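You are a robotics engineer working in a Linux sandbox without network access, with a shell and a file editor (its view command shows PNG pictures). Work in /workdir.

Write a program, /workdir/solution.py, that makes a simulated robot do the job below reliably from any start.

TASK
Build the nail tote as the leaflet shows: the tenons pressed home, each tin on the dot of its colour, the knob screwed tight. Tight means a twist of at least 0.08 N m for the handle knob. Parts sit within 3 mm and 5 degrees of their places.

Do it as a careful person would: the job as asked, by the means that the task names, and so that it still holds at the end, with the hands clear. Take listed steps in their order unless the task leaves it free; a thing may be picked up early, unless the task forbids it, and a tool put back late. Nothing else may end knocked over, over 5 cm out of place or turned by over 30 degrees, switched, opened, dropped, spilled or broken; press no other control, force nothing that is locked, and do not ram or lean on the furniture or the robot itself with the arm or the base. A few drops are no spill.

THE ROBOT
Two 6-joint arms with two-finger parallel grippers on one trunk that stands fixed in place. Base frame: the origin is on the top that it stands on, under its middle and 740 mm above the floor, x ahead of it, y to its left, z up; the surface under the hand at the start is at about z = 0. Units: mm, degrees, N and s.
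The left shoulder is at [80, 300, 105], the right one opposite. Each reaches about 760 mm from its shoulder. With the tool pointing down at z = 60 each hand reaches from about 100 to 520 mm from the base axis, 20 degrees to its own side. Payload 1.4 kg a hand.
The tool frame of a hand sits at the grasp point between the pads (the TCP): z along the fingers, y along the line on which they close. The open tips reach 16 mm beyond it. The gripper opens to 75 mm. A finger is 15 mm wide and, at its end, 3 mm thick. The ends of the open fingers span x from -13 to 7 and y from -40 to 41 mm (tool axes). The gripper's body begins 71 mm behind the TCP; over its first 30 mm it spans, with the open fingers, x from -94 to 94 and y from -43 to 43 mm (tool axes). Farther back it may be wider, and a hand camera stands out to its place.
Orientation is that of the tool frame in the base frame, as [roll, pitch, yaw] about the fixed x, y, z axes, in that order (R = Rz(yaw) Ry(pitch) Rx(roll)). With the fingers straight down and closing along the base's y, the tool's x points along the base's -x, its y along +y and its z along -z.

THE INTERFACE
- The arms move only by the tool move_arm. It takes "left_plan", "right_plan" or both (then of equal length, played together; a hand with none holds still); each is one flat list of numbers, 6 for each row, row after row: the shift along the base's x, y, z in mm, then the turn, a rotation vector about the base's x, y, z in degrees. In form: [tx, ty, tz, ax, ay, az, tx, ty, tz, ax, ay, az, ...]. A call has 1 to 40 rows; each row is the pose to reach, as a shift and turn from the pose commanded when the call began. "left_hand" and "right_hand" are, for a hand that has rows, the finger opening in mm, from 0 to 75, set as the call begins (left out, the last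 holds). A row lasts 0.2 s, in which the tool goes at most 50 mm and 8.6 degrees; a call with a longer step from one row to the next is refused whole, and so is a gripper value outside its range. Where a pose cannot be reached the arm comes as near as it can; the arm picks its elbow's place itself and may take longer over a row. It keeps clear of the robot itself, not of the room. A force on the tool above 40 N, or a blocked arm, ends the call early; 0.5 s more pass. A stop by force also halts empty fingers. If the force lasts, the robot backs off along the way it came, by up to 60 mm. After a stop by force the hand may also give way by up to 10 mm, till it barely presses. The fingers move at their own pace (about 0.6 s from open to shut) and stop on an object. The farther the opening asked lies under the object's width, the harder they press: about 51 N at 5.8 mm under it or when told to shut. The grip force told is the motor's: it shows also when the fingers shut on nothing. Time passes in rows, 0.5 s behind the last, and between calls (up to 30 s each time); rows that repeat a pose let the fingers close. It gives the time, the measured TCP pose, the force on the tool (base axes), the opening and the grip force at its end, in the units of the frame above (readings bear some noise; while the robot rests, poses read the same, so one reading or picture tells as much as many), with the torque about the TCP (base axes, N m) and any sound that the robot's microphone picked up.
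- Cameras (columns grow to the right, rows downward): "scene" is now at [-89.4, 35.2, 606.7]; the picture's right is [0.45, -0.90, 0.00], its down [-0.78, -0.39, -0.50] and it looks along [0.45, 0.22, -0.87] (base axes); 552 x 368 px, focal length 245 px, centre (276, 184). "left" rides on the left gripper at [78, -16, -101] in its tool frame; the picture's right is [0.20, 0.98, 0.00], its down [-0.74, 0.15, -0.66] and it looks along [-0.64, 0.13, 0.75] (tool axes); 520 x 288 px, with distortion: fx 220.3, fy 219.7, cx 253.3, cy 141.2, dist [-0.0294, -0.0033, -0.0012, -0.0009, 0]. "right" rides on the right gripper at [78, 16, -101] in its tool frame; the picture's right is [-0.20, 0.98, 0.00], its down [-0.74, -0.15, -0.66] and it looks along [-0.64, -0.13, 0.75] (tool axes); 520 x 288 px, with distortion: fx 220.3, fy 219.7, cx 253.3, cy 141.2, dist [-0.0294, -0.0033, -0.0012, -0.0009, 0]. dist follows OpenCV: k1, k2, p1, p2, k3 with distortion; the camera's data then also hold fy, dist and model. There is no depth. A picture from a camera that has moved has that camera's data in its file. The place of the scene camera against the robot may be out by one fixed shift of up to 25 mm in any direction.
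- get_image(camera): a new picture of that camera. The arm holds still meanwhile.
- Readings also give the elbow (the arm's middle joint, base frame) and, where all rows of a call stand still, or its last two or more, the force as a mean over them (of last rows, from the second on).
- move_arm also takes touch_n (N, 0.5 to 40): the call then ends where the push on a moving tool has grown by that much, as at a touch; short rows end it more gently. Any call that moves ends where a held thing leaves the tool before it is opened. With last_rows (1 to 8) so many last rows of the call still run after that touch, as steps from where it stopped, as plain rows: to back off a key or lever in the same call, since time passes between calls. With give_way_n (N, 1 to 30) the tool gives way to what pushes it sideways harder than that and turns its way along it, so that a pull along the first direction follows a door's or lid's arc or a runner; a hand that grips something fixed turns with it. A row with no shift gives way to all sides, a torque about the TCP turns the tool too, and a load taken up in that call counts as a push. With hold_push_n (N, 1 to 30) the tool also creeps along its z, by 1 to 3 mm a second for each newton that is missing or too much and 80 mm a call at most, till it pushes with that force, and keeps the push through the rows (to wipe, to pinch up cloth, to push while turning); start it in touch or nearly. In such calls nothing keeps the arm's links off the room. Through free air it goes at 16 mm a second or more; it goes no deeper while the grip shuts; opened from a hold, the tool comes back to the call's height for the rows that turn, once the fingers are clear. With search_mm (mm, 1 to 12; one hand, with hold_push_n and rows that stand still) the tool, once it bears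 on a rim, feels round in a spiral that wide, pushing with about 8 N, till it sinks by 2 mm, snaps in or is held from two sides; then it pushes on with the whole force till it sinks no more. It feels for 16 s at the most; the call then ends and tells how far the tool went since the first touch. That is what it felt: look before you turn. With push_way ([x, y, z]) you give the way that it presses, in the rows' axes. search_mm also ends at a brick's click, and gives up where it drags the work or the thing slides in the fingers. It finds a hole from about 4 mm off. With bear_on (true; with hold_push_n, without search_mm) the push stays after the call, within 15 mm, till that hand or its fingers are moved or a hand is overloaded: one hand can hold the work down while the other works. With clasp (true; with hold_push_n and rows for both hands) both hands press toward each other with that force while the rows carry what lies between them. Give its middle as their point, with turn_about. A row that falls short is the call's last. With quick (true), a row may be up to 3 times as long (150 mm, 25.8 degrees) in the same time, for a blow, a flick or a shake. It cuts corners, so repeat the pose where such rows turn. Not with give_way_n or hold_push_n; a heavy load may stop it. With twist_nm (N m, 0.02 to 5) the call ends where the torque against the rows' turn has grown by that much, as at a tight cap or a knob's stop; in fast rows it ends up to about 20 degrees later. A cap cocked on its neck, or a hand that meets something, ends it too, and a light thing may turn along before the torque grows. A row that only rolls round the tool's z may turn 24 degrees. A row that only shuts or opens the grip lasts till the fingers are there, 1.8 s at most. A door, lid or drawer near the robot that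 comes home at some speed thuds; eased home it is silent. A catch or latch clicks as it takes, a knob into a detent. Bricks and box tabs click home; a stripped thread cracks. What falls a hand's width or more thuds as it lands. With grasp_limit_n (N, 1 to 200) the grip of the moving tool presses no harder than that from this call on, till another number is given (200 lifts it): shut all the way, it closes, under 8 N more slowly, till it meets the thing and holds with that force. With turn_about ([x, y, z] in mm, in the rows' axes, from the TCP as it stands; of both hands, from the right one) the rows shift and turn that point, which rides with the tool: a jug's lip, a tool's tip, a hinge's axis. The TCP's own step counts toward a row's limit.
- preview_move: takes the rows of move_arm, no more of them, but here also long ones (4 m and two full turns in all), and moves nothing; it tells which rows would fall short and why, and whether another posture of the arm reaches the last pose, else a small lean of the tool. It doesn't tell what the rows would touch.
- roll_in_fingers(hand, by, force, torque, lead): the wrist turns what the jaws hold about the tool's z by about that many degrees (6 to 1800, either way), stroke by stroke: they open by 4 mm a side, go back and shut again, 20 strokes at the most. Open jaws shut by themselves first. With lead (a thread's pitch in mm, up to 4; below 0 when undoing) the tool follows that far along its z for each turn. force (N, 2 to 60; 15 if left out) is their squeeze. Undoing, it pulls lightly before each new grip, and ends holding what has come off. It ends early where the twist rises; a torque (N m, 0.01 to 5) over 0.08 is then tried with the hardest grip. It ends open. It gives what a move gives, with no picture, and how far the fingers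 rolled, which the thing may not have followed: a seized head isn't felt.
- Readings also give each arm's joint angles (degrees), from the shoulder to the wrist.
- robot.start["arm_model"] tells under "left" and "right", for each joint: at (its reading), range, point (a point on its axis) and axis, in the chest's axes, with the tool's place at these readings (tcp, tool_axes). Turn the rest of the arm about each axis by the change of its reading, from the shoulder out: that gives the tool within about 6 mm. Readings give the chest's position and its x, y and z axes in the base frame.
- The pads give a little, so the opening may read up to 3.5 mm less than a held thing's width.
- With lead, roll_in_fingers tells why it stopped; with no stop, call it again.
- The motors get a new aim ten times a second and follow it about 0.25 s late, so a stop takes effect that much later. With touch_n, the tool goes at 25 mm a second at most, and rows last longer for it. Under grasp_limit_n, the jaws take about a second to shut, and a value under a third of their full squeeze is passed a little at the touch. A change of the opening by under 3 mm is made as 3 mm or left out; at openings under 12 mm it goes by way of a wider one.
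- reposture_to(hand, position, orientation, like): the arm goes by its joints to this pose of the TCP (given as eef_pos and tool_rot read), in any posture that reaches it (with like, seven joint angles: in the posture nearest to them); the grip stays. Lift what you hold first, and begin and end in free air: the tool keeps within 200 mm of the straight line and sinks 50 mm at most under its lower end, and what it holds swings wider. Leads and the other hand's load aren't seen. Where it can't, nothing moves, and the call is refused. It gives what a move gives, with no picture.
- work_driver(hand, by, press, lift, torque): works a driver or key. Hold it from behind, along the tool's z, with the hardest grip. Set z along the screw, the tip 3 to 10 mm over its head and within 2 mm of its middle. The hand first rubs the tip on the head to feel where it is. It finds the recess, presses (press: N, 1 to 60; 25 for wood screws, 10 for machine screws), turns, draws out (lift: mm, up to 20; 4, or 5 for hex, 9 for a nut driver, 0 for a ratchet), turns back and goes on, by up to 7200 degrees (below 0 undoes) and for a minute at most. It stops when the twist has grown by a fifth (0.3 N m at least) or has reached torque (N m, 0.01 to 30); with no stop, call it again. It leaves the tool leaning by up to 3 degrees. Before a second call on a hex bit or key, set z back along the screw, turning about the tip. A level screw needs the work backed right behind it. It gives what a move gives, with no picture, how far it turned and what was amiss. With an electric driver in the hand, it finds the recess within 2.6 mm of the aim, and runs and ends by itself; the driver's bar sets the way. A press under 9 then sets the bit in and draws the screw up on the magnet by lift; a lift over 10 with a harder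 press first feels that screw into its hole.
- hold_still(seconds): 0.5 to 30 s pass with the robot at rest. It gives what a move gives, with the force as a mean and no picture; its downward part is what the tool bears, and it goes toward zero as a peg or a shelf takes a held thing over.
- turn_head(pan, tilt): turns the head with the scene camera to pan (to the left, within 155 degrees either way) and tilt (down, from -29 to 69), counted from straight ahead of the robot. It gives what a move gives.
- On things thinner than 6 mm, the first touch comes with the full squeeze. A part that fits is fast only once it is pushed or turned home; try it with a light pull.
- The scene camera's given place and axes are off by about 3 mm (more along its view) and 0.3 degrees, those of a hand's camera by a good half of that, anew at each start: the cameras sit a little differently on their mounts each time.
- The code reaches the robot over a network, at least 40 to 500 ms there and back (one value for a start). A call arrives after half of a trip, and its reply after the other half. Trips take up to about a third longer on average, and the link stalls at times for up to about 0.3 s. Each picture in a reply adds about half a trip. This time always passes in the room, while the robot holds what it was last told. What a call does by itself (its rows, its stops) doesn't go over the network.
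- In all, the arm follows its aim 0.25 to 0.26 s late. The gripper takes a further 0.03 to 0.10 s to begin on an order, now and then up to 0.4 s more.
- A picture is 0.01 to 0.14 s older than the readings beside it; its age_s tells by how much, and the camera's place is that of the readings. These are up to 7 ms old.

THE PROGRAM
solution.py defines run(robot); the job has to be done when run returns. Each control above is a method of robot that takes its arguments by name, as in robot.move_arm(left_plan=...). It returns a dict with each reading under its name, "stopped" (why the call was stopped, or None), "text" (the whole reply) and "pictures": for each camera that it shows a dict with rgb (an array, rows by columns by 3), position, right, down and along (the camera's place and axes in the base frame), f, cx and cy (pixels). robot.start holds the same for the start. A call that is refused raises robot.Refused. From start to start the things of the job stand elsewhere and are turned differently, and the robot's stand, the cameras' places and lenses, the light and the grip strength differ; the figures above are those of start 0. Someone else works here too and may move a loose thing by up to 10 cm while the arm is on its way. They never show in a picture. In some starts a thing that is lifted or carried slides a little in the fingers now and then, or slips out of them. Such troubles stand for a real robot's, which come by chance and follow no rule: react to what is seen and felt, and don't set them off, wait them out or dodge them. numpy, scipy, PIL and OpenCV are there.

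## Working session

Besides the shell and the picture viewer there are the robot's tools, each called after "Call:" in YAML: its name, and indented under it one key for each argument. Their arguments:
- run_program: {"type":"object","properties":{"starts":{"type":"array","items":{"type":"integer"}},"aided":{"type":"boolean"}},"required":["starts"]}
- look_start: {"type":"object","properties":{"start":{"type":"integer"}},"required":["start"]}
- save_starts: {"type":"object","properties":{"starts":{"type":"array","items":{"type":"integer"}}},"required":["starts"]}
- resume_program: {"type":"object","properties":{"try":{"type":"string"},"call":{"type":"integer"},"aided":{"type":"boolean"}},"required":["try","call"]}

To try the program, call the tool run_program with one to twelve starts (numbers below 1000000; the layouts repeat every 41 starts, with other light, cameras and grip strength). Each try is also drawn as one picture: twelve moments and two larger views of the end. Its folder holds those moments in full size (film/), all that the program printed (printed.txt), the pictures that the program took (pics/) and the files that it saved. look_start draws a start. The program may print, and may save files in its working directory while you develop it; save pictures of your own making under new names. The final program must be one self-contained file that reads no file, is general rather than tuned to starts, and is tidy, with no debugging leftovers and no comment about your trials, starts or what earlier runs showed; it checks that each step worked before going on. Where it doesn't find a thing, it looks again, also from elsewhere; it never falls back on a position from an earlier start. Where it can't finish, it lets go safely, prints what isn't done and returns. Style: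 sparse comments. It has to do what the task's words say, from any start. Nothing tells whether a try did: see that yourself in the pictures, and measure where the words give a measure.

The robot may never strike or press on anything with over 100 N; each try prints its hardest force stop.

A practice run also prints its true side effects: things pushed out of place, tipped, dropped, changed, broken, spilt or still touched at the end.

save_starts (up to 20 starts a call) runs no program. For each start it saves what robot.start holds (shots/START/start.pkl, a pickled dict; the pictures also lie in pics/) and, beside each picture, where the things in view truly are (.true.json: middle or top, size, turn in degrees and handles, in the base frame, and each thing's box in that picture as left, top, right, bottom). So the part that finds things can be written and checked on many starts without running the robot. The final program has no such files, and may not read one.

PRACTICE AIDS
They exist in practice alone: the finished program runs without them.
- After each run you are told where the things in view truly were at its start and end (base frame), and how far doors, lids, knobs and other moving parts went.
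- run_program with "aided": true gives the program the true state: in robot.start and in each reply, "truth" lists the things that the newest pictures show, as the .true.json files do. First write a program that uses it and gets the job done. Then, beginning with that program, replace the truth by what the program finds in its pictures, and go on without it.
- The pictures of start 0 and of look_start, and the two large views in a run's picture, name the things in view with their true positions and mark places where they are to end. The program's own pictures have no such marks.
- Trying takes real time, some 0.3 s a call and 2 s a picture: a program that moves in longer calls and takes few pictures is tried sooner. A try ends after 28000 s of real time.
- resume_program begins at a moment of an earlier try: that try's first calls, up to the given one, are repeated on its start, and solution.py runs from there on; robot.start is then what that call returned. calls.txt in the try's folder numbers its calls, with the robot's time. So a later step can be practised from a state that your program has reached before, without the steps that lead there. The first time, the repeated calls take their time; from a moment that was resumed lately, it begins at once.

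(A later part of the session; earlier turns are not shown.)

```bash
cd /workdir/dev; cat src/i_job.py
```

```text
# ---------------------------------------------------------------- the job

SEATS = {"cross 1": pose(Rz(90), [-CROSS_X, 0, 0]), "cross 2": pose(Rz(90), [CROSS_X, 0, 0]),
         "end 1": pose(Rz(90), [END_X, 0, 0]), "end 2": pose(Rz(90), [-END_X, 0, 0]),
         "long": np.eye(4), "side 1": shift(0, SIDE_Y, 0), "side 2": shift(0, -SIDE_Y, 0)}
MOUTH = {"cross": 12, "end": 12, "long": 40, "side": 40}
THICK = {"cross": 8, "end": 12, "long": 8, "side": 8}
LOWEST = {"cross": 0, "end": 0, "long": 13, "side": 0}


def panel_grasps(kind):
    height, rise = {"cross": (35, 31), "end": (130, 48)}.get(kind, (39, 27))
    places = {"cross": (-20, 20, -40, 40, 46), "end": (0,), "long": (-50, -55, -60), "side": (-12, -6, 0, 8, -55, -70)}
    return [Grasp(down(0, tilt), [x, 0, height], THICK[kind], (6.5, 6.5), rise, abs(tilt) / 12 + abs(x) / 20)
            for x in places[kind] for tilt in (0, 8, 15, 22, 30, 40, -8, -15)]


class Job(Hands):
    def loose(self):
        return [name for name in (*DOTS, "knob") if self.world.parent[name] is None]

    def work_place(self):
        """A pose for the floor that both arms work well at, clear of the racks and of as many tins as can be."""
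        world, floor = self.world, SHAPES["floor"]
        room = Room(world, "left", without=("right", "floor", *self.loose()))
        places = [pose(Rz(-90), [x, y, FLOOR_TOP]) for x in range(225, 271, 5) for y in range(45, 101, 5)]
        return min(places, key=lambda T: 30 * max(0, 22 - room.spare(apply(T, floor.bulk)).min())
                   + 25 * len(self.in_the_way(T)) + norm(T[:2, 3] - [250, 70]))

    def in_the_way(self, T):
        floor = SHAPES["floor"]
        return [name for name in self.loose() if floor.distance(apply(inv(T), self.world.where(name)[:3, 3])) < 42]

    def set_floor(self):
        world, place = self.world, self.work_place()
        error = offset(inv(place) @ world.where("floor"))
        if not world.parent["floor"] and norm(error[:3]) < 12 and norm(error[3:]) < 5:
            return
        for name in [world.load(side) for side in SIGN if world.load(side) not in (None, "floor")] + self.in_the_way(place):
            if not self.move_aside(name, place):
                raise Trouble(f"the {name} is in the floor's way")
        grasps = [Grasp(down(yaw, tilt), [0, 0, 7 + tilt / 8], 54, (2.5, 2.5), 20, tilt / 5)
                  for yaw in (90, 270) for tilt in (0, 10, 20)]
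        plan = self.plan("floor", grasps, STILL, place, STILL, (75, 75))
        self.pick("floor", plan, 75)
        self.put_down("floor", plan, place, 75)

    def plan_tin(self, name):
        goal = self.world.where("floor") @ shift(*DOTS[name], 0)
        if self.world.parent[name] == "floor":
            return self.plan(name, round_grasps("tin", room=5.5), TURNS, goal, TURNS, (0, 0))
        return self.plan(name, round_grasps("tin"), TURNS, goal, TURNS, (65, 68))

    def set_tin(self, name):
        for _ in range(3):
            if self.world.parent[name] == "floor" and self.off_dot(name) < 2:
                return
            self.place_tin(name)
        if self.off_dot(name) > 3:
            raise Trouble(f"the {name} tin is off its dot")

    def place_tin(self, name):
        """Carries a tin to its dot, or shifts it there within its compartment."""
        world, rig = self.world, self.rig
        if not world.parent[name]:
            self.make_handy(name, lambda: self.plan_tin(name))
        plan = self.plan_tin(name)
        side, seat = plan.side, shift(*DOTS[name], 0) @ plan.turn_to
        print("  tin", side, round(plan.ease, 1), plan.grasp.cost * 15)  #D
        if world.parent[name] == "floor":
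            self.pick(name, plan, 4)
        else:
            self.pick(name, plan, 65)
            self.go(side, self.tool_for(name, raised(seat, 68)))
            self.look(side)
            foot = world.value[name][:3, 3]
            rig.settle(side, self.tool_for(name, raised(seat, 62)), 1.5, foot, (1, 1, 0.1, 0.5, 0.5, 0.1), 3)
            rig.line(side, self.tool_for(name, raised(seat, 6)), 10)
            if self.in_tote(name)[2, 3] > 20:
                world.unsettle(name, 3.0)
                raise Trouble(f"the {name} tin is held up")
            self.look(side)
            rig.line(side, self.tool_for(name, raised(seat, 1.5)), 4)
        for _ in range(4):
            self.look(side)
            foot = world.value[name][:3, 3]
            if rig.settle(side, self.tool_for(name, raised(seat, 1.5)), 1.0, foot, (1, 1, 0.35, 0.3, 0.3, 0.02), 3):
                break
        b = offset(inv(seat) @ self.in_tote(name))  #D
        world.put(name, shift(*self.in_tote(name)[:2, 3], 0), [1.5, 1.5, 0.1, 0.1, 0.1, 0], "floor")
        self.release(side)
        self.look(side)
        print("  set", b, world.value[name][:2, 3] - DOTS[name])  #D

    def check_tins(self):
        """Looks at all tins from both hands, and shifts those that are off their dots."""
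        world = self.world
        for name in DOTS:
            world.doubt(name, [1.5, 1.5, 0, 0, 0, 0])
        for side in SIGN:
            self.park(OTHER[side])
            for x in (-30, 30):
                self.watch(side, apply(world.where("floor"), [[x + dx, y, TIN_HEIGHT] for dx in (-32, 32) for y in (-29, 29)]),
                           -x * SIGN[side] - 30 * SIGN[side], 20, 190)
                self.look(side)
        print("  tins", *[world.value[name][:2, 3] - DOTS[name] for name in DOTS])  #D
        for name in DOTS:
            self.set_tin(name)

    def off_dot(self, name):
        return norm(self.in_tote(name)[:2, 3] - DOTS[name])

    def plan_panel(self, name):
        kind = self.world.kind[name]
        goal = raised(self.world.where("floor") @ SEATS[name], LOWEST[kind])
        return self.plan(name, panel_grasps(kind), HALF_TURNS, goal, HALF_TURNS,
                         (30, MOUTH[kind] + 12 - LOWEST[kind]), ("left", "right"))

    def tool_for(self, name, T):
        """The tool pose that brings a held thing to a pose in the tote's frame."""
        return self.world.where("floor") @ T @ inv(self.world.value[name])

    def in_tote(self, name):
        return inv(self.world.where("floor")) @ self.world.where(name)

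    def look_both(self, side):
        self.look(side)
        self.look(OTHER[side])

    def fit_panel(self, name):
        world, tenon = self.world, MOUTH[self.world.kind[name]] < 20
        if world.parent[name] != "floor":
            self.snaps = self.rig.snaps
            self.insert_panel(name)
        if tenon or self.lift_of(name) > 1.5:
            self.press_home(name)
        if tenon and self.rig.snaps == self.snaps:
            raise Trouble(f"the tenon of the {name} does not snap home")
        if not tenon and self.lift_of(name) > 2.5:
            raise Trouble(f"the {name} does not go down")
        seat = max(SEATS[name] @ HALF_TURNS, key=lambda T: T[:, 0] @ world.value[name][:, 0])
        world.put(name, seat, [0.2, 0.2, 0.3, 0.4, 0.2, 0.3], "floor")

    def lift_of(self, name):
        """How far the higher end of a board stands above its seat."""
        return apply(self.in_tote(name), [[-60, 0, 0], [60, 0, 0]])[:, 2].max()

    def insert_panel(self, name):
        world = self.world
        kind, plan = world.kind[name], self.plan_panel(name)
        side, seat, mouth = plan.side, SEATS[name] @ plan.turn_to, MOUTH[kind]
        self.pick(name, plan, 30)
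        self.go(side, self.tool_for(name, raised(seat, mouth + 22) @ pose(Rz(35 * (kind == "long")))))
        keys = apply(world.where("floor") @ seat, [[x, 0, mouth - 8] for x in (-60, -30, 0, 30, 60)])
        later = [self.tool_for(name, raised(seat, height)) for height in (mouth + 5, 0)]
        self.watch(OTHER[side], keys, (75 if mouth < 20 else 45) * SIGN[side], later=later)
        world.unsettle(name, 1.0)
        self.look_both(side)
        if not (self.enter_tenon if mouth < 20 else self.enter_notches)(name, side, seat):
            raise Trouble(f"the {name} does not go in")
        left = 0 if mouth < 20 else max(self.in_tote(name)[2, 3], 0) / 2
        world.put(name, raised(seat, left), [0.2, 0.2, 0.8 + left, 0.4, 0.4 + left / 4, 0.3], "floor")
        self.release(plan.side)
        world.unsettle("floor", 1.5)
        self.look_both(side)
        print("  lift", self.lift_of(name))  #D

    def enter_tenon(self, name, side, seat):
        """Dips one corner of the tenon into the slot, pushes it into the slot's corner and rights the panel."""
        world, rig, half = self.world, self.rig, THICK[self.world.kind[name]] / 2
        room = Room(world, side, without=(name, "floor"), loaded=False)

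        def tipped(signs, along, across, height, nod, lean):
            corner = np.array([30, half, -12]) * signs
            T = pose(Ry(nod * signs[0]) @ Rx(-lean * signs[1]), np.array([30 - along, half - across, height]) * signs)
            return self.tool_for(name, seat @ T @ shift(*-corner))

        inset = 1 + 0.45 * half
        stages = [(0, (4, inset, 4, 6, 8), (0, 0, 0)), (3, (4, inset, -0.8, 6, 8), (0, 0, -2)),
                  (3, (4, 0, -2, 6, 8), (0, 2.6, -2)), (4, (4, 0, -2.5, 6, 0), (0, 1, -1)),
                  (3, (0, 0, -3, 6, 0), (1.3, 0, -0.5)), (5, (0, 0, -8, 0, 0), (1.3, 0, -3)),
                  (3, (0, 0, -11, 0, 0), (0, 0, -4))]
        grip = inv(world.value[name])[0, 3]
        corners = sorted((-min(room.ease(tipped((a, b, 1), *stages[0][1])), 8) - a * grip / 30, (a, b, 1))
                         for a in (1, -1) for b in (1, -1))
        corners = [signs for cost, signs in corners if cost < 0] or [corners[0][1]]
        for _, signs in zip(range(7), itertools.cycle(corners)):
            corner = np.array([30, half, -12]) * signs
            rig.line(side, tipped(signs, 4, inset, 7, 6, 8), 12)
            self.look_both(side)
            tip = apply(world.value[name], corner)
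            rig.settle(side, tipped(signs, *stages[0][1]), 1.3, tip, (0.7, 0.7, 0.5, 0.5, 0.5, 1), 3)
            axes = (world.where("floor") @ seat)[:3, :3] * signs
            log = []  #D
            for k, ((_, a, push_a), (rows, b, push_b)) in enumerate(zip(stages, stages[1:])):
                shares = (np.arange(rows) + 1)[:, None] / rows
                rig.guide(side, [tipped(signs, *v) for v in a + shares * np.subtract(b, a)],
                          (push_a + shares * np.subtract(push_b, push_a)) @ axes.T, tip)
                depth = -apply(self.in_tote(name), corner)[2]
                log.append(depth)  #D
                if k == 2 and depth < 1.0:
                    break
            rig.relax(side)
            print("  tenon", signs, np.array(log), offset(inv(seat) @ self.in_tote(name)))  #D
            if self.in_tote(name)[2, 3] < 5.5:
                return True
            rig.line(side, raised(world.where(side), 8 + max(depth, 0)), 8)
            world.unsettle("floor", 1.5)
            world.unsettle(name, 1.0)
        return False

    def enter_notches(self, name, side, seat):
        """Lowers a board into its notches; where it is held up, it is set right again and wriggled."""
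        world, rig, lowest = self.world, self.rig, LOWEST[self.world.kind[name]]
        hover = 44
        for _ in range(7):
            rig.line(side, self.tool_for(name, raised(seat, hover)), 10)
            self.look_both(side)
            middle = world.value[name][:3, 3]
            rig.settle(side, self.tool_for(name, raised(seat, hover)), 0.8, middle, (1, 1, 0.2, 0.5, 0.5, 1.5), 4)
            log = [offset(inv(seat) @ self.in_tote(name))]  #D
            for goal in (33, 13, -2):
                if max(goal, lowest - 2) < hover - 4:
                    rig.line(side, self.tool_for(name, raised(seat, max(goal, lowest - 2))), 6)
                    if self.in_tote(name)[2, 3] > max(goal, lowest - 2) + 4:
                        break
            height = self.in_tote(name)[2, 3]
            print("  notch", log[0], offset(inv(seat) @ self.in_tote(name)))  #D
            if height < lowest + 3.5:
                return True
            hover = height + 4
            world.unsettle("floor", 0.7)
            world.unsettle(name, 1.0)
        return False

    def press_home(self, name):
        """Presses on the middle of a panel's top edge; with a tenon, until that snaps."""
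        world, rig, tall = self.world, self.rig, self.world.kind[name] == "end"
        opening, tenon = 6 if tall else 24, MOUTH[world.kind[name]] < 20
        grasps = [Grasp(down(yaw, tilt), UP * (154 if tall else 40) - 16 * down(yaw, tilt)[:, 2], opening, (0, 0),
                        14, tilt / 10) for yaw in (range(0, 360, 15) if tall else (90, 270)) for tilt in (0, 10, 20, 30)]
        plan = self.plan(name, grasps, STILL, world.where(name), STILL, (14, 14), ("left", "right"))
        side = plan.side
        self.go(side, raised(world.where(name) @ plan.grasp.G, 15 if tenon else 25), opening=opening)
        self.look(side)
        T = world.where(name) @ plan.grasp.G
        rig.settle(side, raised(T, 15), 1.2, TIPS, tries=3)
        rig.line(side, raised(T, -3 - world.value[name][2, 3]), 8)
        for force in (12, 17, 22, 27, 32) if tenon else (8,):
            rig.press(side, -force * UP, TIPS, 3)
            if rig.snaps > self.snaps:
                break
        rig.relax(side)
        rig.line(side, raised(T, 15), 12)
        print("  press", name, force, rig.snaps - self.snaps)  #D
        if not tenon:
            world.value[name][2, 3] = 0
            world.doubt(name, [0, 0, 3, 0, 1, 0])
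            self.look_both(side)
```

```bash
cd /workdir/dev; cat src/j_handle.py src/k_run.py; cat ex19.py
```

```text
# ---------------------------------------------------------------- the handle

ROD_TIP, STUD_TIP, ROD_HALFWAY, ROD_HOME = 103.0, 113.0, -84.0, 1.0
ROLL_FROM, ROLL_TO = -15, 105
LEANS = pose(Rx(np.arange(-36, 37, 12)))


def rod_grasps(*places):
    """Fingers across the rod, at places given as (x, yaw), the best first."""
    return [Grasp(down(yaw, tilt), [x, 0, 0] - down(yaw, tilt) @ [-1.5, 0, 6], 16, (8, 8), 28, 2 * k + abs(tilt) / 15)
            for k, (x, yaw) in enumerate(places) for tilt in (0, 10, 20, 30, -10)]


class Handle(Job):
    def rod_at(self, plan, tip, roll=0.0):
        """The tool pose that holds the rod level with the end of its shaft at this point of the tote."""
        return self.tool_for("rod", pose(Rx(roll), tip) @ shift(-ROD_TIP, 0, 0) @ plan.turn_to)

    def rod_tip(self):
        return apply(self.in_tote("rod"), [ROD_TIP, 0, 0])

    def feed_rod(self, plan, x, pace=8):
        self.rig.line(plan.side, self.rod_at(plan, [x, 0, ROD_Z]), pace)
        self.world.doubt("floor", [2, 0.7, 0, 0, 0, 0.3])
        self.world.unsettle("rod", 0.7)
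        self.look_both(plan.side)
        return self.rod_tip()[0]

    def wriggle_rod(self, plan, face):
        """Leans the rod's end lightly on the rim of the hole, and circles and rolls it until it slips in."""
        rig, side, aim = self.rig, plan.side, np.array([face + 4, 0, ROD_Z])
        tip, push = apply(self.world.value["rod"], [ROD_TIP, 0, 0]), 1.5 * self.world.where("floor")[:3, 0]
        rig.settle(side, self.rod_at(plan, aim - [7, 0, 0]), 0.8, tip, (1, 0.25, 1, 0.4, 0.4, 0.4), 3)
        log = [self.rod_tip() - [face, 0, ROD_Z]]  #D
        shares = (0.25, 0.5, 0.75, 1)
        rig.guide(side, [self.rod_at(plan, aim - [7 * (1 - t), 0, 0]) for t in shares], np.outer(shares, push), tip)
        for turns in np.arange(1, 31).reshape(3, 10) / 10:
            log.append(self.rod_tip() - [face, 0, ROD_Z])  #D
            if self.rod_tip()[0] > face + 5.5:
                break
            poses = [self.rod_at(plan, aim + Rx(360 * t)[1] * 1.7 * t, 9 * np.sin(2 * np.pi * t)) for t in turns]
            rig.guide(side, poses, [push] * 10, tip)
        print("  wriggle", *log, self.rod_tip() - [face, 0, ROD_Z])  #D

    def thread_rod(self, plan, face, stop):
        """Feeds the held rod through the hole that opens at x = face, until its middle is at stop."""
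        side = plan.side
        self.feed_rod(plan, self.rod_tip()[0])
        self.feed_rod(plan, face - 20)
        self.watch(OTHER[side], apply(self.world.where("floor"), [[face - k, 0, ROD_Z] for k in (15, 30, 60)]),
                   30 * SIGN[side], 40, 170, [self.rod_at(plan, [face + 16, 0, ROD_Z])])
        self.look_both(side)
        for attempt in range(9):
            for depth in (-14, -4)[attempt % 3 > 0:]:
                self.feed_rod(plan, face + depth)
            self.wriggle_rod(plan, face)
            if self.rod_tip()[0] > face + 3.5 and self.feed_rod(plan, face + 13, 4) > face + 8:
                break
        else:
            raise Trouble("the rod does not go through its hole")
        for _ in range(3):
            self.rig.line(side, self.rod_at(plan, [stop + ROD_TIP, 0, ROD_Z]), 10)
            self.world.doubt("floor", [3, 0.7, 0, 0, 0, 0.3])
            self.world.unsettle("rod", 0.7)
            self.look_both(side)
            print("  rod", offset(self.in_tote("rod")))  #D
            if self.in_tote("rod")[0, 3] > stop - 5:
                return
        raise Trouble("the rod sticks in its hole")

    def plan_rod(self, places, x, lift):
        goal = self.world.where("floor") @ shift(x, 0, ROD_Z)
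        return self.plan("rod", rod_grasps(*places), LEANS, goal, LEANS, (lift, 0), ("left",))

    def in_line(self, name):
        """Whether the rod or the knob is at the handle's line."""
        x, y, z = self.rod_tip() if name == "rod" else self.in_tote(name)[:3, 3]
        return abs(x) < END_X + 45 and np.hypot(y, z - ROD_Z) < 15

    def start_rod(self):
        """Feeds the rod through the first end, as far as the hand can follow it."""
        world = self.world

        def planner():
            return self.plan_rod([(-36, 180), (-25, 180)], ROD_HALFWAY, 40)

        if world.parent["rod"] not in SIGN:
            self.make_handy("rod", planner)
        plan = planner()
        if not self.in_line("rod"):
            self.pick("rod", plan, 40)
            self.go(plan.side, self.rod_at(plan, [-END_X - 36, 0, ROD_Z]))
        self.thread_rod(plan, -END_X - 6, ROD_HALFWAY)
        self.leave_rod()

    def leave_rod(self):
        x = self.in_tote("rod")[0, 3]
        if x < -15:
            self.world.put("rod", pose(Ry(2), [x, 0, ROD_Z]), [2, 1, 1, 0, 2.5, 2], "floor")
        else:
            self.world.put("rod", shift(x, 0, ROD_Z - 0.4), [2, 0.3, 0.2, 0, 0.1, 0.1], "floor")
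        self.release("left")

    def fit_rod(self):
        if not self.in_line("rod") or self.world.load("left") and self.plans["left"].grasp.G[0, 3] < 0:
            self.start_rod()
        plan = self.plan_rod([(30, 0), (30, 180), (15, 0)], ROD_HOME, 0)
        self.take("rod", plan)
        self.thread_rod(plan, END_X - 6, ROD_HOME + 2)
        self.leave_rod()

    def knob_face(self):
        """The middle of the knob's flat face, in the right tool's frame."""
        held = self.world.load("right") == "knob"
        return (self.world.value["knob"] if held else inv(self.plans["right"].grasp.G))[:3, 3]

    def knob_at(self, gap, roll):
        """The right tool's pose with the knob's flat face this far from the rod's shoulder."""
        middle = pose(Ry(-90) @ Rz(roll + 180), [self.rod_tip()[0] + gap, 0, ROD_Z - 0.3])
        return self.world.where("floor") @ middle @ shift(*-self.knob_face())

    def knob_gap(self):
        return self.in_tote("knob")[0, 3] - self.rod_tip()[0]

    def plan_knob(self):
        here = self.world.where("knob")
        return self.plan("knob", round_grasps("knob", (0,)), TURNS, here, TURNS, (60, 60), ("right",))

    def hold_rod(self):
        """The left hand keeps the rod from turning."""
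        world = self.world
        grasps = rod_grasps((-62, 0), (-48, 180))
        self.take("rod", self.plan("rod", grasps, LEANS[2:5], world.where("rod"), STILL, (0, 0), ("left",)))

    def fit_knob(self):
        if self.world.parent["knob"] != "floor":
            self.start_knob()
        self.tighten_knob()

    def start_knob(self):
        """Sets the knob on the stud and turns it until a light pull no longer parts the two."""
        world, rig = self.world, self.rig
        if not world.parent["knob"]:
            self.make_handy("knob", self.plan_knob)
        if not self.in_line("knob"):
            self.pick("knob", self.plan_knob(), 60)
            self.look("right")
            self.go("right", self.knob_at(40, ROLL_TO))
            for roll in (ROLL_TO, 45, ROLL_FROM):
                rig.line("right", self.knob_at(40, roll), 35)
                self.look("right")
        rig.line("right", self.knob_at(20, ROLL_FROM), 10)
        if not world.load("left"):
            self.watch("left", apply(world.where("floor"), [[x, 0, ROD_Z] for x in (112, 124)]), -75, 40, 150)
            self.look_both("left")
        self.hold_rod()
        axis = world.where("floor")[:3, 0]
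        rig.press("left", 3 * axis)
        self.look("left")
        hold = world.where("left")
        for attempt in range(6):
            self.turn_knob_on(min(1.5 * attempt, 5), -(4 + attempt % 2) * axis)
            a = self.knob_gap()  #D
            rig.line("left", shift(*-10 * axis) @ hold, 3)
            caught = self.knob_gap() < 12.5
            print("  knob", round(a, 1), round(self.knob_gap(), 1), rig.miss("left", hold)[:3])  #D
            if not caught:
                rig.line("right", self.knob_at(30, ROLL_FROM), 30)
            rig.line("left", hold, 3)
            if caught:
                return world.put("knob", pose(Ry(90), [END_X + 10, 0, ROD_Z]), [0.3, 0.3, 2, 0, 0, 0], "floor")
            rig.press("left", 3 * axis)
        raise Trouble("the knob does not catch its thread")

    def turn_knob_on(self, radius, push):
        """One stroke with the knob pushed onto the stud, circling by radius to find it."""
        rig = self.rig
        for gap in (20, 13):
            rig.line("right", self.knob_at(gap, ROLL_FROM), 6)
            self.look("right")
            face = self.knob_face()
            rig.settle("right", self.knob_at(gap, ROLL_FROM), 0.7, face, (1, 0.25, 1, 0.4, 0.05, 0.4), 4)
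        rig.guide("right", [self.knob_at(gap, ROLL_FROM) for gap in (12, 11, 10, 9, 8)], np.outer((0, 0, 0.5, 1, 1), push), face)
        for t in np.linspace(0, 1, 31)[1:].reshape(3, 10):
            circling = circle(radius, n=10) * np.sin(np.pi * np.minimum(1.5 * t, 1))[:, None]
            rolls = ROLL_FROM + (ROLL_TO - ROLL_FROM) * t
            rig.guide("right", [self.knob_at(8, roll) @ shift(*xy, 0) for roll, xy in zip(rolls, circling)], [push] * 10, face)

    def stroke(self, roll, opening, **options):
        rig, arm = self.rig, self.rig.arms["right"]
        start = heading((inv(self.knob_at(0, 0)) @ self.world.where("right"))[:, 0])
        path = [rig.reading_for("right", self.knob_at(0, start + (roll - start) * t)) for t in rig.easing(15)]
        return rig.send("right", [arm.aim] * 3 + arm.lead(path), opening, **options)

    def tighten_knob(self):
        """Screws the knob on, stroke by stroke, until it has held against the twist three times running."""
        world, rig, arm = self.world, self.rig, self.rig.arms["right"]
        axis, tight = world.where("floor")[:3, 0], 0
        self.hold_rod()
        if norm(rig.miss("right", self.knob_at(0, 0), self.knob_face())[:3]) > 20:
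            self.go("right", self.knob_at(40, ROLL_FROM), opening=44)
            self.look("right")
            rig.line("right", self.knob_at(0, ROLL_FROM), 8)
        for k in range(40):
            self.stroke(ROLL_FROM, 44)
            if k % 3 == 0:
                world.unsettle("floor", 0.7)
                self.look_both("right")
            rig.settle("right", self.knob_at(0, ROLL_FROM), 1.5, self.knob_face(), (1, 0.5, 1, 0.4, 0.05, 0.4), 2)
            stopped = self.stroke(ROLL_TO, 0, twist_nm=0.2)["stopped"]
            if arm.opening < 20:
                raise Dropped("knob")
            twist = (arm.torque - rig.arms["left"].torque) @ axis / 2
            print("  stroke", k, round(twist, 2), bool(stopped), arm.opening)  #D
            tight = tight + 1 if stopped or twist > 0.13 else 0
            if tight == 3:
                break
        else:
            raise Trouble("the knob does not get tight")
        self.leave_knob()
        self.leave_rod()

    def leave_knob(self):
        self.rig.relax("right")
        self.rig.grip("right", 44)
        self.rig.line("right", self.world.where("right") @ shift(0, 0, -40), 14)


# ---------------------------------------------------------------- the whole job

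class Build(Handle):
    def get_bearings(self):
        """Finds everything, and from several views of it the errors of both arms."""
        world, rig, pictures = self.world, self.rig, self.rig.robot.start["pictures"]
        for side in SIGN:
            world.observe_fingers(rig.view(side, pictures[side], False))
        rig.anchor()
        self.spot(rig.view("scene", pictures["scene"]), ["floor", "racks", *DOTS, "knob"])
        self.find("floor", "racks", *DOTS, "knob")
        self.look_round()

    def look_round(self):
        for side, views in VIEWS.items():
            matched = 0
            for view in views:
                self.watch(side, [self.world.where("floor")[:3, 3]], *view)
                matched += self.look(side, *self.world.kind).get("floor", 0) > 0.45
                if matched == 2:
                    break
            self.park(side)

    def mislay(self, trouble):
        """Takes note that a thing is not where it was thought to be."""
        world, name = self.world, trouble.name
        self.missing[name] = world.where(name)
        if isinstance(trouble, Dropped):
            print(">> DROP", name, world.parent[name], "t", self.rig.reply["clock"], offset(world.where(name)))  #D
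            world.put(name, shift(0, 0, -500), np.zeros(6))
            gather(self, name, self.missing[name])  #D
            if name not in ("floor", "knob", *DOTS):  #D
                raise SystemError  #D

    def recover(self):
        world, rig = self.world, self.rig
        for side in SIGN:
            if not world.load(side):
                if side == "right" and world.parent.get("knob") == "floor" and rig.arms[side].opening < 50:
                    self.leave_knob()
                elif rig.reply[side + "_grip_force"] > 20 and rig.arms[side].opening > 3:
                    self.release(side)
                self.park(side)
        self.look("scene")
        for name in list(self.missing):
            self.find(name)
            del self.missing[name]

    def steps(self):
        yield "finding the parts", self.get_bearings
        yield "floor", self.set_floor
        for name in SEATS:
            yield name, functools.partial(self.fit_panel, name)
        for name in DOTS:
            yield name + " tin", functools.partial(self.set_tin, name)
        yield "tins on their dots", self.check_tins
        yield "rod", self.fit_rod
        yield "knob", self.fit_knob

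    def attempt(self, step):
        for tried in range(6):
            try:
                if tried:
                    self.recover()
                return step()
            except (Trouble, self.rig.robot.Refused) as trouble:
                print("  TROUBLE", str(trouble)[:70], NPIC[0], [(t.name, t.lineno) for t in traceback.extract_tb(trouble.__traceback__)][1:5])  #D
                if tried == 5:
                    raise
                if isinstance(trouble, Lost):
                    self.mislay(trouble)


VIEWS = {"left": ((-40, 10, 230), (0, 30, 200), (-20, 20, 280), (-60, 30, 200), (10, 10, 240)),
         "right": ((75, 35, 260), (45, 20, 220), (60, 25, 300), (30, 35, 220), (80, 20, 230))}
@guarded
def run(robot):
    job=Build(Counted(robot)); w=job.world
    try:
        for tag,step in job.steps():
            ck(job,tag); job.attempt(step)
        job.park('left'); job.park('right'); ck(job,'done'); print('>> DONE',job.rig.reply['clock'])
    finally:
        verdict(job)
```

```bash
cd /workdir/dev; cat dbg.py lib.py dry.py build.sh sub.py rep.sh mont.py
```

```text
# ---- development helpers
import pickle, time
np.set_printoptions(precision=1,suppress=True,linewidth=200)
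NPIC=[0]; NERR=[0]; SNAP=[True]; VERB=[False]
def notes(r): return [l for l in r['text'].split('\n') if l and not l.startswith(('left_','right_','chest','head','clock','left joints','right joints'))]
def snap(w,v,names,tag=''):
    k=2; im=cv2.resize(v.rgb,None,fx=k,fy=k,interpolation=cv2.INTER_CUBIC)
    for o in w.outlines(v,names).values():
        for u in v.pixel(o.points): cv2.circle(im,(int((u[0]+.5)*k),int((u[1]+.5)*k)),0,(0,255,255),-1)
    cv2.imwrite('o%03d_%s.jpg'%(NPIC[0],v.camera[0]),(im if v.camera=='scene' else im[::-1,::-1])[...,::-1],[1,90])
_observe=World.observe
def observe(self,view,names,*a,**k):
    NPIC[0]+=1
    pickle.dump((self.__dict__,{n:v for n,v in view.__dict__.items() if n not in ('image','slopes','rgb','free')},cv2.imencode('.png',np.dstack([view.rgb,view.free]))[1],list(names),a),open('s%03d.pkl'%NPIC[0],'wb'))
    r=_observe(self,view,names,*a,**k); print('  see',NPIC[0],view.camera[0],' '.join('%s %.2f'%(n.replace(' ',''),v) for n,v in r.items()))
    if SNAP[0]: snap(self,view,names)
    return r
World.observe=observe
_take=Rig.take
def take(self,reply):
    if reply.get('stopped') or ('heard' in reply['text'] and 'heard: snap' not in reply['text']) or 'reach' in reply['text'] or 'short' in reply['text']: 
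        NERR[0]+=1; print('  !! t=%.0f'%reply['clock'],reply.get('stopped') or '',[n.replace('out of reach, approached as far as the arm can','')[:160] for n in notes(reply)])
        if NERR[0]>40: raise SystemError
    return _take(self,reply)
Rig.take=take
def from_truth(w,truth,sig=1.5):
    for t in truth:
        n=t['name']; c=np.array(t['centre']); s=[sig,sig,.1,.1,.1,sig]
        if n=='tote floor': w.put('floor',pose(Rz(t['yaw']),c+[0,0,7]),s,kind='floor')
        elif n=='long divider':
            w.put('racks',shift(c[0],c[1],0),[sig,sig,.1,.05,.05,.3])
            for m,T in RACKED.items(): w.put(m,T,[1,.7,.3,1.5,.1,.4],'racks',m.split()[0])
        elif n.endswith('tin'): w.put(n.split()[0],pose(p=c-[0,0,29]),s,kind='tin')
        elif n=='handle knob': w.put('knob',pose(p=c-[0,0,11]),s,kind='knob')
def calib(job):
    w=job.world; c=w.where('floor')[:3,3]
    for s,views in (('left',((-40,10,230),(0,30,200))),('right',((75,35,260),(45,20,220)))):
        for yaw,tilt,d in views:
            job.watch(s,[c],yaw,tilt,d); job.look(s,*w.kind)
        job.park(s)
def begin(robot):
    job=Job(robot); rig,w=job.rig,job.world; from_truth(w,robot.start['truth'])
    for s in SIGN:
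        w.observe_fingers(rig.view(s,robot.start['pictures'][s],False)); rig.anchor(s)
    return job,rig,w
import sys,atexit
_out=open('log.txt','w'); _print=print
def print(*a,**k):
    _print(*a,file=_out,flush=True,**k)
    if a and any(str(a[0]).lstrip().startswith(p) for p in ('TROUBLE','>>')): _print(' '.join(map(str,a))[:150 if '>>' in a[0] else 70])

import traceback
def guarded(f):
    def run(robot):
        try: f(robot)
        except Exception as e:
            print(traceback.format_exc()); _print('CRASH',repr(e)[:100],[ (t.name,t.lineno) for t in traceback.extract_tb(e.__traceback__)][-4:])
    return run
import glob
CALLS=[0]
class Counted:
    def __init__(s,r): s.r=r; s.start=r.start; s.Refused=r.Refused
    def __getattr__(s,k):
        f=getattr(s.r,k)
        def g(*a,**kw):
            CALLS[0]+=1; r=f(*a,**kw)
            if k=='get_image' and r.get('truth'):
                TRUTH[0]=r['truth']
                for t in r['truth']:
                    if t['name'] not in ('tote side','tote end','cross divider'): LAST[t['name']]=t
            return r
        return g
def ck(job,tag):
    print('== CK',tag,'call',CALLS[0],'pic',NPIC[0],'t',job.rig.reply['clock'])
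    extra={k:v for k,v in job.__dict__.items() if k not in ('rig','world','view','plans') and not callable(v)}
    extra['plans']={s:dict(p.__dict__,grasp=p.grasp.__dict__) for s,p in job.plans.items()}
    pickle.dump((job.world.__dict__,{s:a.__dict__ for s,a in job.rig.arms.items()},CALLS[0],extra),open('ck_%s.pkl'%tag.replace(' ',''),'wb'))
def restore(robot,run,tag):
    job=Build(Counted(robot)); d,arms,CALLS[0],extra=pickle.load(open(glob.glob('/workdir/runs/%s*/ck_%s.pkl'%(run,tag))[0],'rb'))
    job.world.__dict__.update(d); job.__dict__.update({k:v for k,v in extra.items() if k!='plans'})
    for s,p in extra.get('plans',{}).items():
        g=Grasp.__new__(Grasp); g.__dict__.update(p['grasp']); job.plans[s]=Plan(0); job.plans[s].__dict__.update(p,grasp=g)
    for s in arms: job.rig.arms[s].__dict__.update({k:v for k,v in arms[s].items() if k!='band'})
    return job,job.rig,job.world
_send=Rig.send; _fr=open('fric.pkl','wb')
def send(self,side,aims,*a,**k):
    arm=self.arms[side]; q0=arm.q.copy(); st=(arm.friction.copy(),arm.bias.copy(),arm.aim); r=_send(self,side,aims,*a,**k)
    pickle.dump((side,q0,np.array(aims),arm.aim,arm.q,st,self.world.load(side),sys._getframe(1).f_code.co_name,sys._getframe(2).f_code.co_name,arm.force),_fr); _fr.flush(); return r
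Rig.send=send
_grip=Rig.grip
def grip(self,side,opening,**k):
    r=_grip(self,side,opening,**k); print('  grip',side,opening,r,self.reply[side+'_grip_force']); 
    if VERB[0]: self.view(side)
    return r
Rig.grip=grip

TRUTH=[[]]; LAST={}
def check(job,tag):
    if 'handle knob' in LAST and 'tote end' in [t['name'] for t in TRUTH[0]]:
        w=job.world; k=np.array(LAST['handle knob']['centre']); e=min((np.array(t['centre']) for t in TRUTH[0] if t['name']=='tote end'),key=lambda c:norm(c-k))
        R=w.where('floor')[:3,:3]; est=apply(w.where('knob'),[0,0,11])-apply(w.where('end 1'),[0,0,71])
        print('  check',tag,NPIC[0],(est-(k-e))@R)
def verdict(job):
    job.rig.view('scene'); T=TRUTH[0]; F=[t for t in T if t['name']=='tote floor']
    if not F: return
    c=np.array(F[0]['centre']); R=job.world.where('floor')[:3,:3]; out=[]
    for t in T:
        p=(np.array(t['centre'])-c)@R-[0,0,7]; n=t['name']
        if n.endswith('tin'): e=p-[*DOTS[n.split()[0]],29]
        elif n=='handle rod': e=p-[0,0,130]
        elif n=='handle knob': e=p-[114,0,130]
        elif n=='long divider': e=p-[0,0,20]
        elif n=='tote side': e=abs(p)-[0,58,20]
        elif n=='tote end': e=abs(p)-[96,0,71]
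        elif n=='cross divider': e=abs(p)-[31,0,14]
        else: continue
        out.append('%s %.1f'%(n.split()[0 if n[0] not in 'ht' else 1][:3],norm(e)))
    print('>> verdict',' '.join(out))

def gather(job,name,at):
    rig,w=job.rig,job.world
    for s in SIGN:
        if not w.load(s): job.park(s)
    def shot(cam):
        job.look(cam); pickle.dump((name,at,TRUTH[0]),open('d%03d.pkl'%NPIC[0],'wb'))
    shot('scene')
    key={'cross':'cross divider','end':'tote end','side':'tote side','long':'long divider','rod':'handle rod','knob':'handle knob','floor':'tote floor'}.get(name.split()[0],name+' nail tin')
    c=[t for t in TRUTH[0] if t['name']==key]; p=at[:3,3]*[1,1,0]+[0,0,20]
    if c:
        t=max(c,key=lambda t:t['tilt']*10-norm(t['centre']-p)) if name!='rod' else c[0]; p=np.array(t['centre']); print('>> lies',t['centre'],t['yaw'],t['tilt'])
    for s in SIGN:
        if not w.load(s):
            for yaw,tilt in ((-30*SIGN[s],10),(-60*SIGN[s],35)):
                job.watch(s,[p],yaw,tilt,230); shot(s)
            job.park(s)
import glob,os,pickle,json,time
_d=os.path.dirname(os.path.abspath(__file__))
exec(compile(''.join(open(f).read() for f in sorted(glob.glob(_d+'/src/*.py'))),'all.py','exec'))
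np.set_printoptions(precision=2,suppress=True,linewidth=200)
def loadpic(f):
    d=json.load(open(f.replace('.png','.json'))); d['rgb']=cv2.imread(f)[...,::-1].copy(); return View(f.split('_')[-1][:-4],d)
def overlay(w,v,names,k=2,mask=True):
    im=cv2.resize(v.rgb,None,fx=k,fy=k,interpolation=cv2.INTER_CUBIC)
    if mask:
        for c in cv2.findContours(cv2.resize(v.free,None,fx=k,fy=k,interpolation=0),cv2.RETR_LIST,cv2.CHAIN_APPROX_NONE)[0]: cv2.polylines(im,[c],True,(255,0,255))
    for o in w.outlines(v,names).values():
        for u in v.pixel(o.points): cv2.circle(im,(int((u[0]+.5)*k),int((u[1]+.5)*k)),1 if k>2 else 0,(0,255,255),-1)
    return im if v.camera=='scene' else im[::-1,::-1]
def save(ims,cols=2,out='/tmp/a.png'):
    w=max(i.shape[1] for i in ims); h=max(i.shape[0] for i in ims); M=np.zeros((h*((len(ims)+cols-1)//cols),w*cols,3),np.uint8)
    for k,i in enumerate(ims): M[h*(k//cols):h*(k//cols)+i.shape[0],w*(k%cols):w*(k%cols)+i.shape[1]]=i
    cv2.imwrite(out,M[...,::-1])
def readpose(d,side):
    r,p,y=d[side+'_tool_rot']; return pose(Rz(y)@Ry(p)@Rx(r),d[side+'_eef_pos'])
def from_truth(w,truth,sig=.5):
    cnt={}
    for t in truth:
        n=t['name']; c=np.array(t['centre']); s=[sig,sig,.1,.1,.1,sig]
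        def num(k): cnt[k]=cnt.get(k,0)+1; return '%s %d'%(k,cnt[k])
        if n=='tote floor': w.put('floor',pose(Rz(t['yaw']),c+[0,0,7]),s,kind='floor')
        elif n=='long divider': w.put('long',pose(Rz(t['yaw']),c-[0,0,20]),s,kind='long')
        elif n=='tote side': w.put(num('side'),pose(Rz(t['yaw']),c-[0,0,20]),s,kind='side')
        elif n=='cross divider': w.put(num('cross'),pose(Rz(t['yaw']+90),c-[0,0,14]),s,kind='cross')
        elif n=='tote end': w.put(num('end'),pose(Rz(t['yaw']+90),c-[0,0,71]),s,kind='end')
        elif n=='handle rod': w.put('rod',pose(Rz(-90),c),[1,1,1,.1,.5,.5],kind='rod')
        elif n.endswith('tin'): w.put(n.split()[0],pose(p=c-[0,0,29]),s,kind='tin')
        elif n=='handle knob': w.put('knob',pose(p=c-[0,0,11]),s,kind='knob')

def replay(run,k):
    d,vd,png,names,a=pickle.load(open(glob.glob(f'/workdir/runs/{run}{"" if os.path.isdir("/workdir/runs/"+run) else "*"}/s%03d.pkl'%k)[0],'rb'))
    w=World(); w.__dict__.update(d); im=cv2.imdecode(png,-1); T=vd['read']
    v=View(vd['camera'],dict(rgb=im[...,:3],right=T[:3,0],down=T[:3,1],along=T[:3,2],position=T[:3,3],f=vd['focal'][0],fy=vd['focal'][1],cx=vd['centre'][0]+.5,cy=vd['centre'][1]+.5,dist=vd['lens']))
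    v.free=np.ascontiguousarray(im[...,3]); return w,v,names,a
"""ideal robot, no vision: checks the flow and the planning"""
import q8,lib,sys,traceback
from q8 import *
from scipy.spatial.transform import Rotation as Rot
LOG=[]
lib.print=lambda *a,**k: LOG.append(' '.join(map(str,a))); lib.NPIC=[0]; lib.traceback=traceback; lib.gather=lambda *a: None
class Ideal:
    class Refused(Exception): pass
    def __init__(s,job,start):
        s.job=job; s.start=start; s.d=dict(start,stopped=None,text=''); s.cmd={k:job.rig.arms[k].pose for k in SIGN}; s.q={k:job.rig.arms[k].q for k in SIGN}; s.rows=0
    def move_arm(s,**kw):
        d=dict(s.d,text='snap' if sys._getframe(2).f_code.co_name=='press' else '',stopped='the torque grew' if 'twist_nm' in kw else None)
        for n in SIGN:
            if n+'_plan' in kw:
                rows=np.array(kw[n+'_plan']).reshape(-1,6); assert len(rows)<=40; arm=s.job.rig.arms[n]
                st=np.diff(np.r_[np.zeros((1,6)),rows][:,:3],axis=0); assert norm(st).max()<=50
                for r in rows:
                    T=pose(rotv(r[3:])@s.cmd[n][:3,:3],s.cmd[n][:3,3]+r[:3]); a=ik(n,T)-arm.bias; b=arm.band(s.q[n])/arm.friction; s.q[n]=np.clip(s.q[n],a-b,a+b)
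                s.cmd[n]=T; T=fk(n,s.q[n]); d['clock']+=.2*len(rows)+.7
                d[n+'_eef_pos']=list(T[:3,3]); d[n+'_tool_rot']=list(Rot.from_matrix(T[:3,:3]).as_euler('xyz',degrees=True))
                if n+'_hand' in kw: d[n+'_gripper_width']=kw[n+'_hand'] or s.job.plans[n].grasp.width-1; d[n+'_grip_force']=0 if kw[n+'_hand'] else 50
        s.d=d; return d
    def reposture_to(s,hand,**k): s.cmd[hand]=fk(hand,s.q[hand]); return dict(s.d,stopped=None,text='')
    def preview_move(s,**k): LOG.append('preview'); return dict(text='')
    def turn_head(s,**k): return s.d
def dry(n):
    j,w=layout(n,False); j.rig.robot=Ideal(j,j.rig.robot.start); j.view=None
    j.look=lambda cam,*loose: {k:1 for k in loose}
    return j,w
class S:
    def __init__(s,*a): pass
    def shows(s,n): return True
lib.Survey=S
Build.knob_gap=lambda s: 8
if __name__=='__main__':
  for n in map(int,sys.argv[1:]):
    j,w=dry(n); LOG.clear(); t0=time.time()
    try:
        j.park('left'); j.park('right'); j.look_round()
        for tag,step in list(j.steps())[1:]:
            LOG.append('== '+tag); j.attempt(step)
        j.park('left'); j.park('right')
    except Exception as e: print('   FAIL',tag,repr(e),[(t.name,t.lineno) for t in traceback.extract_tb(e.__traceback__)][-5:])
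    print(n,'t=%.0f cpu %.0f'%(j.rig.reply['clock'],time.time()-t0),'picks',sum('pick' in l for l in LOG),'previews',LOG.count('preview'),*[l[:200] for l in LOG if 'TROUBLE' in l],flush=True)
#!/bin/bash
# with an argument: development build (keeps the lines marked #D); without: the final file
cd /workdir/dev; if [ -n "$1" ]; then cat src/*.py dbg.py $1 > ../solution.py; else cat src/*.py | sed '/#D$/d' > ../solution.py; fi; python3 -m py_compile ../solution.py && rm -rf ../__pycache__
def sub(f,a,b):
    import glob
    p=glob.glob('/workdir/dev/src/'+f+'*')[0]; s=open(p).read(); assert s.count(a)==1,(f,a,s.count(a)); open(p,'w').write(s.replace(a,b))
def cut(f,a,b,new):
    "replace from the start of a up to (not including) b"
    import glob
    p=glob.glob('/workdir/dev/src/'+f+'*')[0]; s=open(p).read(); assert s.count(a)==1,(f,a,s.count(a)); i=s.index(a); j=s.index(b,i+len(a)) if b else len(s); open(p,'w').write(s[:i]+new+s[j:])
#!/bin/bash
# rep.sh [n lines]: printed.txt of the newest run number
cd /workdir/runs; L=$(ls | sed 's/_.*//' | sort -n | tail -1); for d in ${L}_*; do echo "#### $d"; grep -v "^  see" $d/log.txt | tail -n ${1:-60} | cut -c1-${2:-150}; done
import sys
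from PIL import Image, ImageDraw
# usage: mont.py out cols scale [rot] files...
out,cols,scale=sys.argv[1],int(sys.argv[2]),float(sys.argv[3]); fs=sys.argv[4:]
rot=fs[0]=='rot'
if rot: fs=fs[1:]
ims=[]
for f in fs:
    im=Image.open(f).convert('RGB')
    if rot and 'scene' not in f: im=im.rotate(180)
    im=im.resize((int(im.width*scale),int(im.height*scale)),Image.LANCZOS)
    ImageDraw.Draw(im).text((3,3),f.split('/')[-1],fill=(255,0,255)); ims.append(im)
w=max(i.width for i in ims); h=max(i.height for i in ims)
M=Image.new('RGB',(w*cols,h*((len(ims)+cols-1)//cols)))
for i,im in enumerate(ims): M.paste(im,(w*(i%cols),h*(i//cols)))
M.save(out)
```

```bash
cd /workdir/runs; ls -d 046*; for s in 1 22; do echo "#### $s"; d=$(ls -d 046*start$s | head -1); awk '/== CK rod/{p=1} p' $d/log.txt | grep -v "^  see" | cut -c1-190 | head -50; done
```

```text
046_start0
046_start1
046_start10
046_start2
046_start20
046_start22
046_start4
046_start5
046_start6
046_start7
#### 1
== CK rod call 577 pic 154 t 851.4
  pick rod left [  1.3  -0.6 -20.8] [0.7 0.4 1. ] [0.7 0.4 1. ] 26.5
  grip left 0 14.8 49.9
  wriggle [-2.2  0.   0.1] [ 6.  -1.   2.3] [ 6.  -1.   2.3]
  !! preview left hand would fall short: row 12, 13, 14 (row 12: the arm would meet the other arm; short by 4.0 mm and 0.0 degrees; no clear posture reaches the last pose from here; it does 
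  rod [-90.7   0.4 130.3  12.1   0.5  -0.2]
  rod [-86.6   0.4 130.4  12.1   0.2  -0. ]
  grip left 32 31.8 0.1
  pick rod left [ -0.    1.  -23.4] [1.  1.1 1.3] [-0.4 -1.   0.5] 14.5
  grip left 0 14.8 49.8
  wriggle [-3.8 -0.1  0.6] [ 6.3 -2.2  0.1] [ 6.3 -2.2  0.1]
  rod [ -4.2  -0.7 130.7  11.7   0.5   0.2]
  rod [ -3.6  -0.6 130.8  11.6   0.4   0.3]
  rod [ -3.2  -0.7 130.9  12.    0.5   0.3]
  TROUBLE the rod sticks in its hole 192 [('fit_rod', 1867), ('thread_rod', 1827)]
  wriggle [-7.1 -1.4  0.2] [-1.2 -3.3 -3. ] [-2.4 -2.7 -1.4] [-2.4 -1.2 -3.9] [-2.2 -1.9 -4.2]
  wriggle [-3.9 -0.9 -0. ] [ 3.5 -4.9 -0.1] [ 5.5 -1.6  1.7] [ 8.7 -2.6  1.5] [ 8.7 -2.6  1.5]
  rod [ -2.8  -0.8 130.9  11.6   0.5   0.5]
  rod [ -2.7  -0.7 130.9  11.9   0.5   0.4]
  rod [ -2.8  -0.6 130.9  11.6   0.4   0.4]
  TROUBLE the rod sticks in its hole 213 [('fit_rod', 1867), ('thread_rod', 1827)]
  wriggle [-3.8 -0.6  0. ] [ 0.6 -2.3 -1.2] [ 3.9 -1.5  1.6] [ 8.5 -1.6  1.1] [ 8.5 -1.6  1.1]
  rod [ -2.9  -0.7 130.9  11.8   0.5   0.4]
  rod [ -2.9  -0.7 130.9  11.7   0.3   0.4]
  rod [ -2.8  -0.8 130.9  11.9   0.4   0.4]
  TROUBLE the rod sticks in its hole 232 [('fit_rod', 1867), ('thread_rod', 1827)]
  wriggle [-5.2 -0.6 -0.1] [-2.4 -2.6 -3.4] [ 1.  -0.1  0.3] [ 7.4 -1.   0.5] [ 7.4 -1.   0.5]
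  rod [ -3.1  -0.5 130.8  11.6   0.4   0.3]
  rod [ -2.9  -0.8 131.   12.    0.5   0.3]
  rod [ -3.   -0.5 130.8  11.7   0.4   0.3]
  TROUBLE the rod sticks in its hole 251 [('fit_rod', 1867), ('thread_rod', 1827)]
  wriggle [-5.  -1.  -0.7] [-1.5 -2.9 -2.7] [-2.2 -3.3 -2. ] [-2.1 -3.1 -3.3] [-1.9 -2.1 -3.4]
  wriggle [-4.6 -1.  -0.4] [ 0.4 -3.5 -3.2] [-2.2 -1.2 -1.6] [-1.6 -2.5 -3.9] [-1.7 -2.  -2.8]
  wriggle [-4.8 -0.4 -0. ] [ 0.5 -3.3 -1.5] [ 3.9 -1.6  1.7] [ 9.  -2.8  1.5] [ 9.  -2.8  1.5]
  rod [ -3.2  -0.3 130.8  11.5   0.6   0.3]
  rod [ -3.1  -0.4 130.9  12.    0.6   0.2]
  rod [ -3.1  -0.4 130.8  11.7   0.6   0.3]
  TROUBLE the rod sticks in its hole 274 [('fit_rod', 1867), ('thread_rod', 1827)]
  wriggle [-3.7  1.7  0.9] [ 7.2 -2.1  0.2] [ 7.2 -2.1  0.2]
  rod [ -3.2  -0.8 131.   12.2   0.4   0.2]
  rod [ -3.1  -0.6 131.   11.8   0.4   0.3]
  rod [ -2.9  -0.8 131.   11.6   0.5   0.2]
  TROUBLE the rod sticks in its hole 293 [('fit_rod', 1867), ('thread_rod', 1827)]
>> verdict lon 1.4 sid 0.1 sid 1.4 red 3.0 yel 0.5 blu 2.4 whi 0.8 bla 2.1 ora 1.2 rod 1.1 cro 0.4 cro 0.6 end 0.2 end 1.2 kno 272.8
Traceback (most recent call last):
  File "solution.py", line 2117, in run
    try: f(robot)
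         ~^^^^^^^
  File "solution.py", line 2203, in run
    ck(job,tag); job.attempt(step)
#### 22
== CK rod call 481 pic 135 t 811.5
  pick rod left [  1.   -2.4 -21.6] [1.3 0.2 1.3] [ 0.7  0.3 -0.3] 18.7
  grip left 0 14.8 58.6
  wriggle [-3.2  0.1  0.4] [ 5.4 -0.7  1.3] [3.5 0.1 1.3] [ 6.1 -0.3  0.9] [ 6.1 -0.3  0.9]
  rod [-96.7   1.8 129.9  23.5   2.3   2.7]
  rod [-95.2   0.1 130.2  23.4   2.    3.2]
  rod [-93.3   0.2 130.1  23.3   1.7   3. ]
  TROUBLE the rod sticks in its hole 155 [('fit_rod', 1864), ('start_rod', 1851), ('thread_rod', 1827)]
  wriggle [-3.9  0.5 -0.4] [5.4 0.6 1.1] [3.9 1.3 1.9] [6.2 1.  1.6] [6.2 1.  1.6]
  rod [-95.9   0.1 130.1  23.4   2.    3.4]
  rod [-94.1   0.3 130.1  23.4   1.9   3. ]
  rod [-92.6   0.3 130.1  23.4   1.6   2.6]
  TROUBLE the rod sticks in its hole 174 [('fit_rod', 1864), ('start_rod', 1851), ('thread_rod', 1827)]
  wriggle [-2.6  0.2 -0.4] [5.1 0.5 1.5] [2.9 1.1 1.7] [6.1 0.8 1.3] [6.1 0.8 1.3]
  rod [-95.5   0.1 130.   23.4   1.9   3.8]
  rod [-93.9   0.4 130.   23.3   1.8   3. ]
  rod [-92.6   0.4 130.   23.4   1.6   2.8]
  TROUBLE the rod sticks in its hole 193 [('fit_rod', 1864), ('start_rod', 1851), ('thread_rod', 1827)]
  wriggle [-2.2 -0.1 -0.5] [7.  0.1 1.1] [7.  0.1 1.1]
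  rod [-95.3   0.1 130.   23.3   2.    3.7]
  rod [-93.8   0.3 130.1  23.3   1.8   3.1]
  rod [-92.5   0.4 130.   23.3   1.6   2.8]
  TROUBLE the rod sticks in its hole 212 [('fit_rod', 1864), ('start_rod', 1851), ('thread_rod', 1827)]
  wriggle [-3.   0.9  0.6] [6.7 0.3 0.8] [6.7 0.3 0.8]
  rod [-94.9   0.3 130.1  23.7   2.1   3.9]
  rod [-92.9   0.6 130.1  23.5   2.    2.3]
  rod [-91.1   0.6 130.2  23.5   1.4   2. ]
  TROUBLE the rod sticks in its hole 231 [('fit_rod', 1864), ('start_rod', 1851), ('thread_rod', 1827)]
  !! t=1079 stopped in row 10 (right hand): the force on the tool passed its limit at 48 N (the readings are from after the stop) (hand on the other arm); the commanded pose is now the measu
  TROUBLE stopped in row 10 (right hand): the force on the tool passed its limit 231 [('recover', 2029), ('park', 1336), ('go', 1071), ('follow', 1036)]
>> verdict lon 0.0 sid 4.8 sid 5.9 red 7.6 yel 3.4 blu 5.9 whi 4.6 bla 2.4 ora 5.8 rod 84.2 cro 3.3 cro 2.5 end 8.8 end 8.7 kno 185.4
Traceback (most recent call last):
  File "solution.py", line 2117, in run
    try: f(robot)
         ~^^^^^^^
  File "solution.py", line 2203, in run
    ck(job,tag); job.attempt(step)
                 ~~~~~~~~~~~^^^^^^
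  File "solution.py", line 2050, in attempt
    self.recover()
    ~~~~~~~~~~~~^^
  File "solution.py", line 2029, in recover
    self.park(side)
    ~~~~~~~~~^^^^^^
  File "solution.py", line 1336, in park
    self.rig.go(side, PARKED[side])
    ~~~~~~~~~~~^^^^^^^^^^^^^^^^^^^^
  File "solution.py", line 1071, in go
    self.follow(side, [self.reading_for(side, room.base @ fk(side, q)) for q in timed], opening)
    ~~~~~~~~~~~^^^^^^^^^^^^^^^^^^^^^^^^^^^^^^^^^^^^^^^^^^^^^^^^^^^^^^^^^^^^^^^^^^^^^^^^^^^^^^^^^
```

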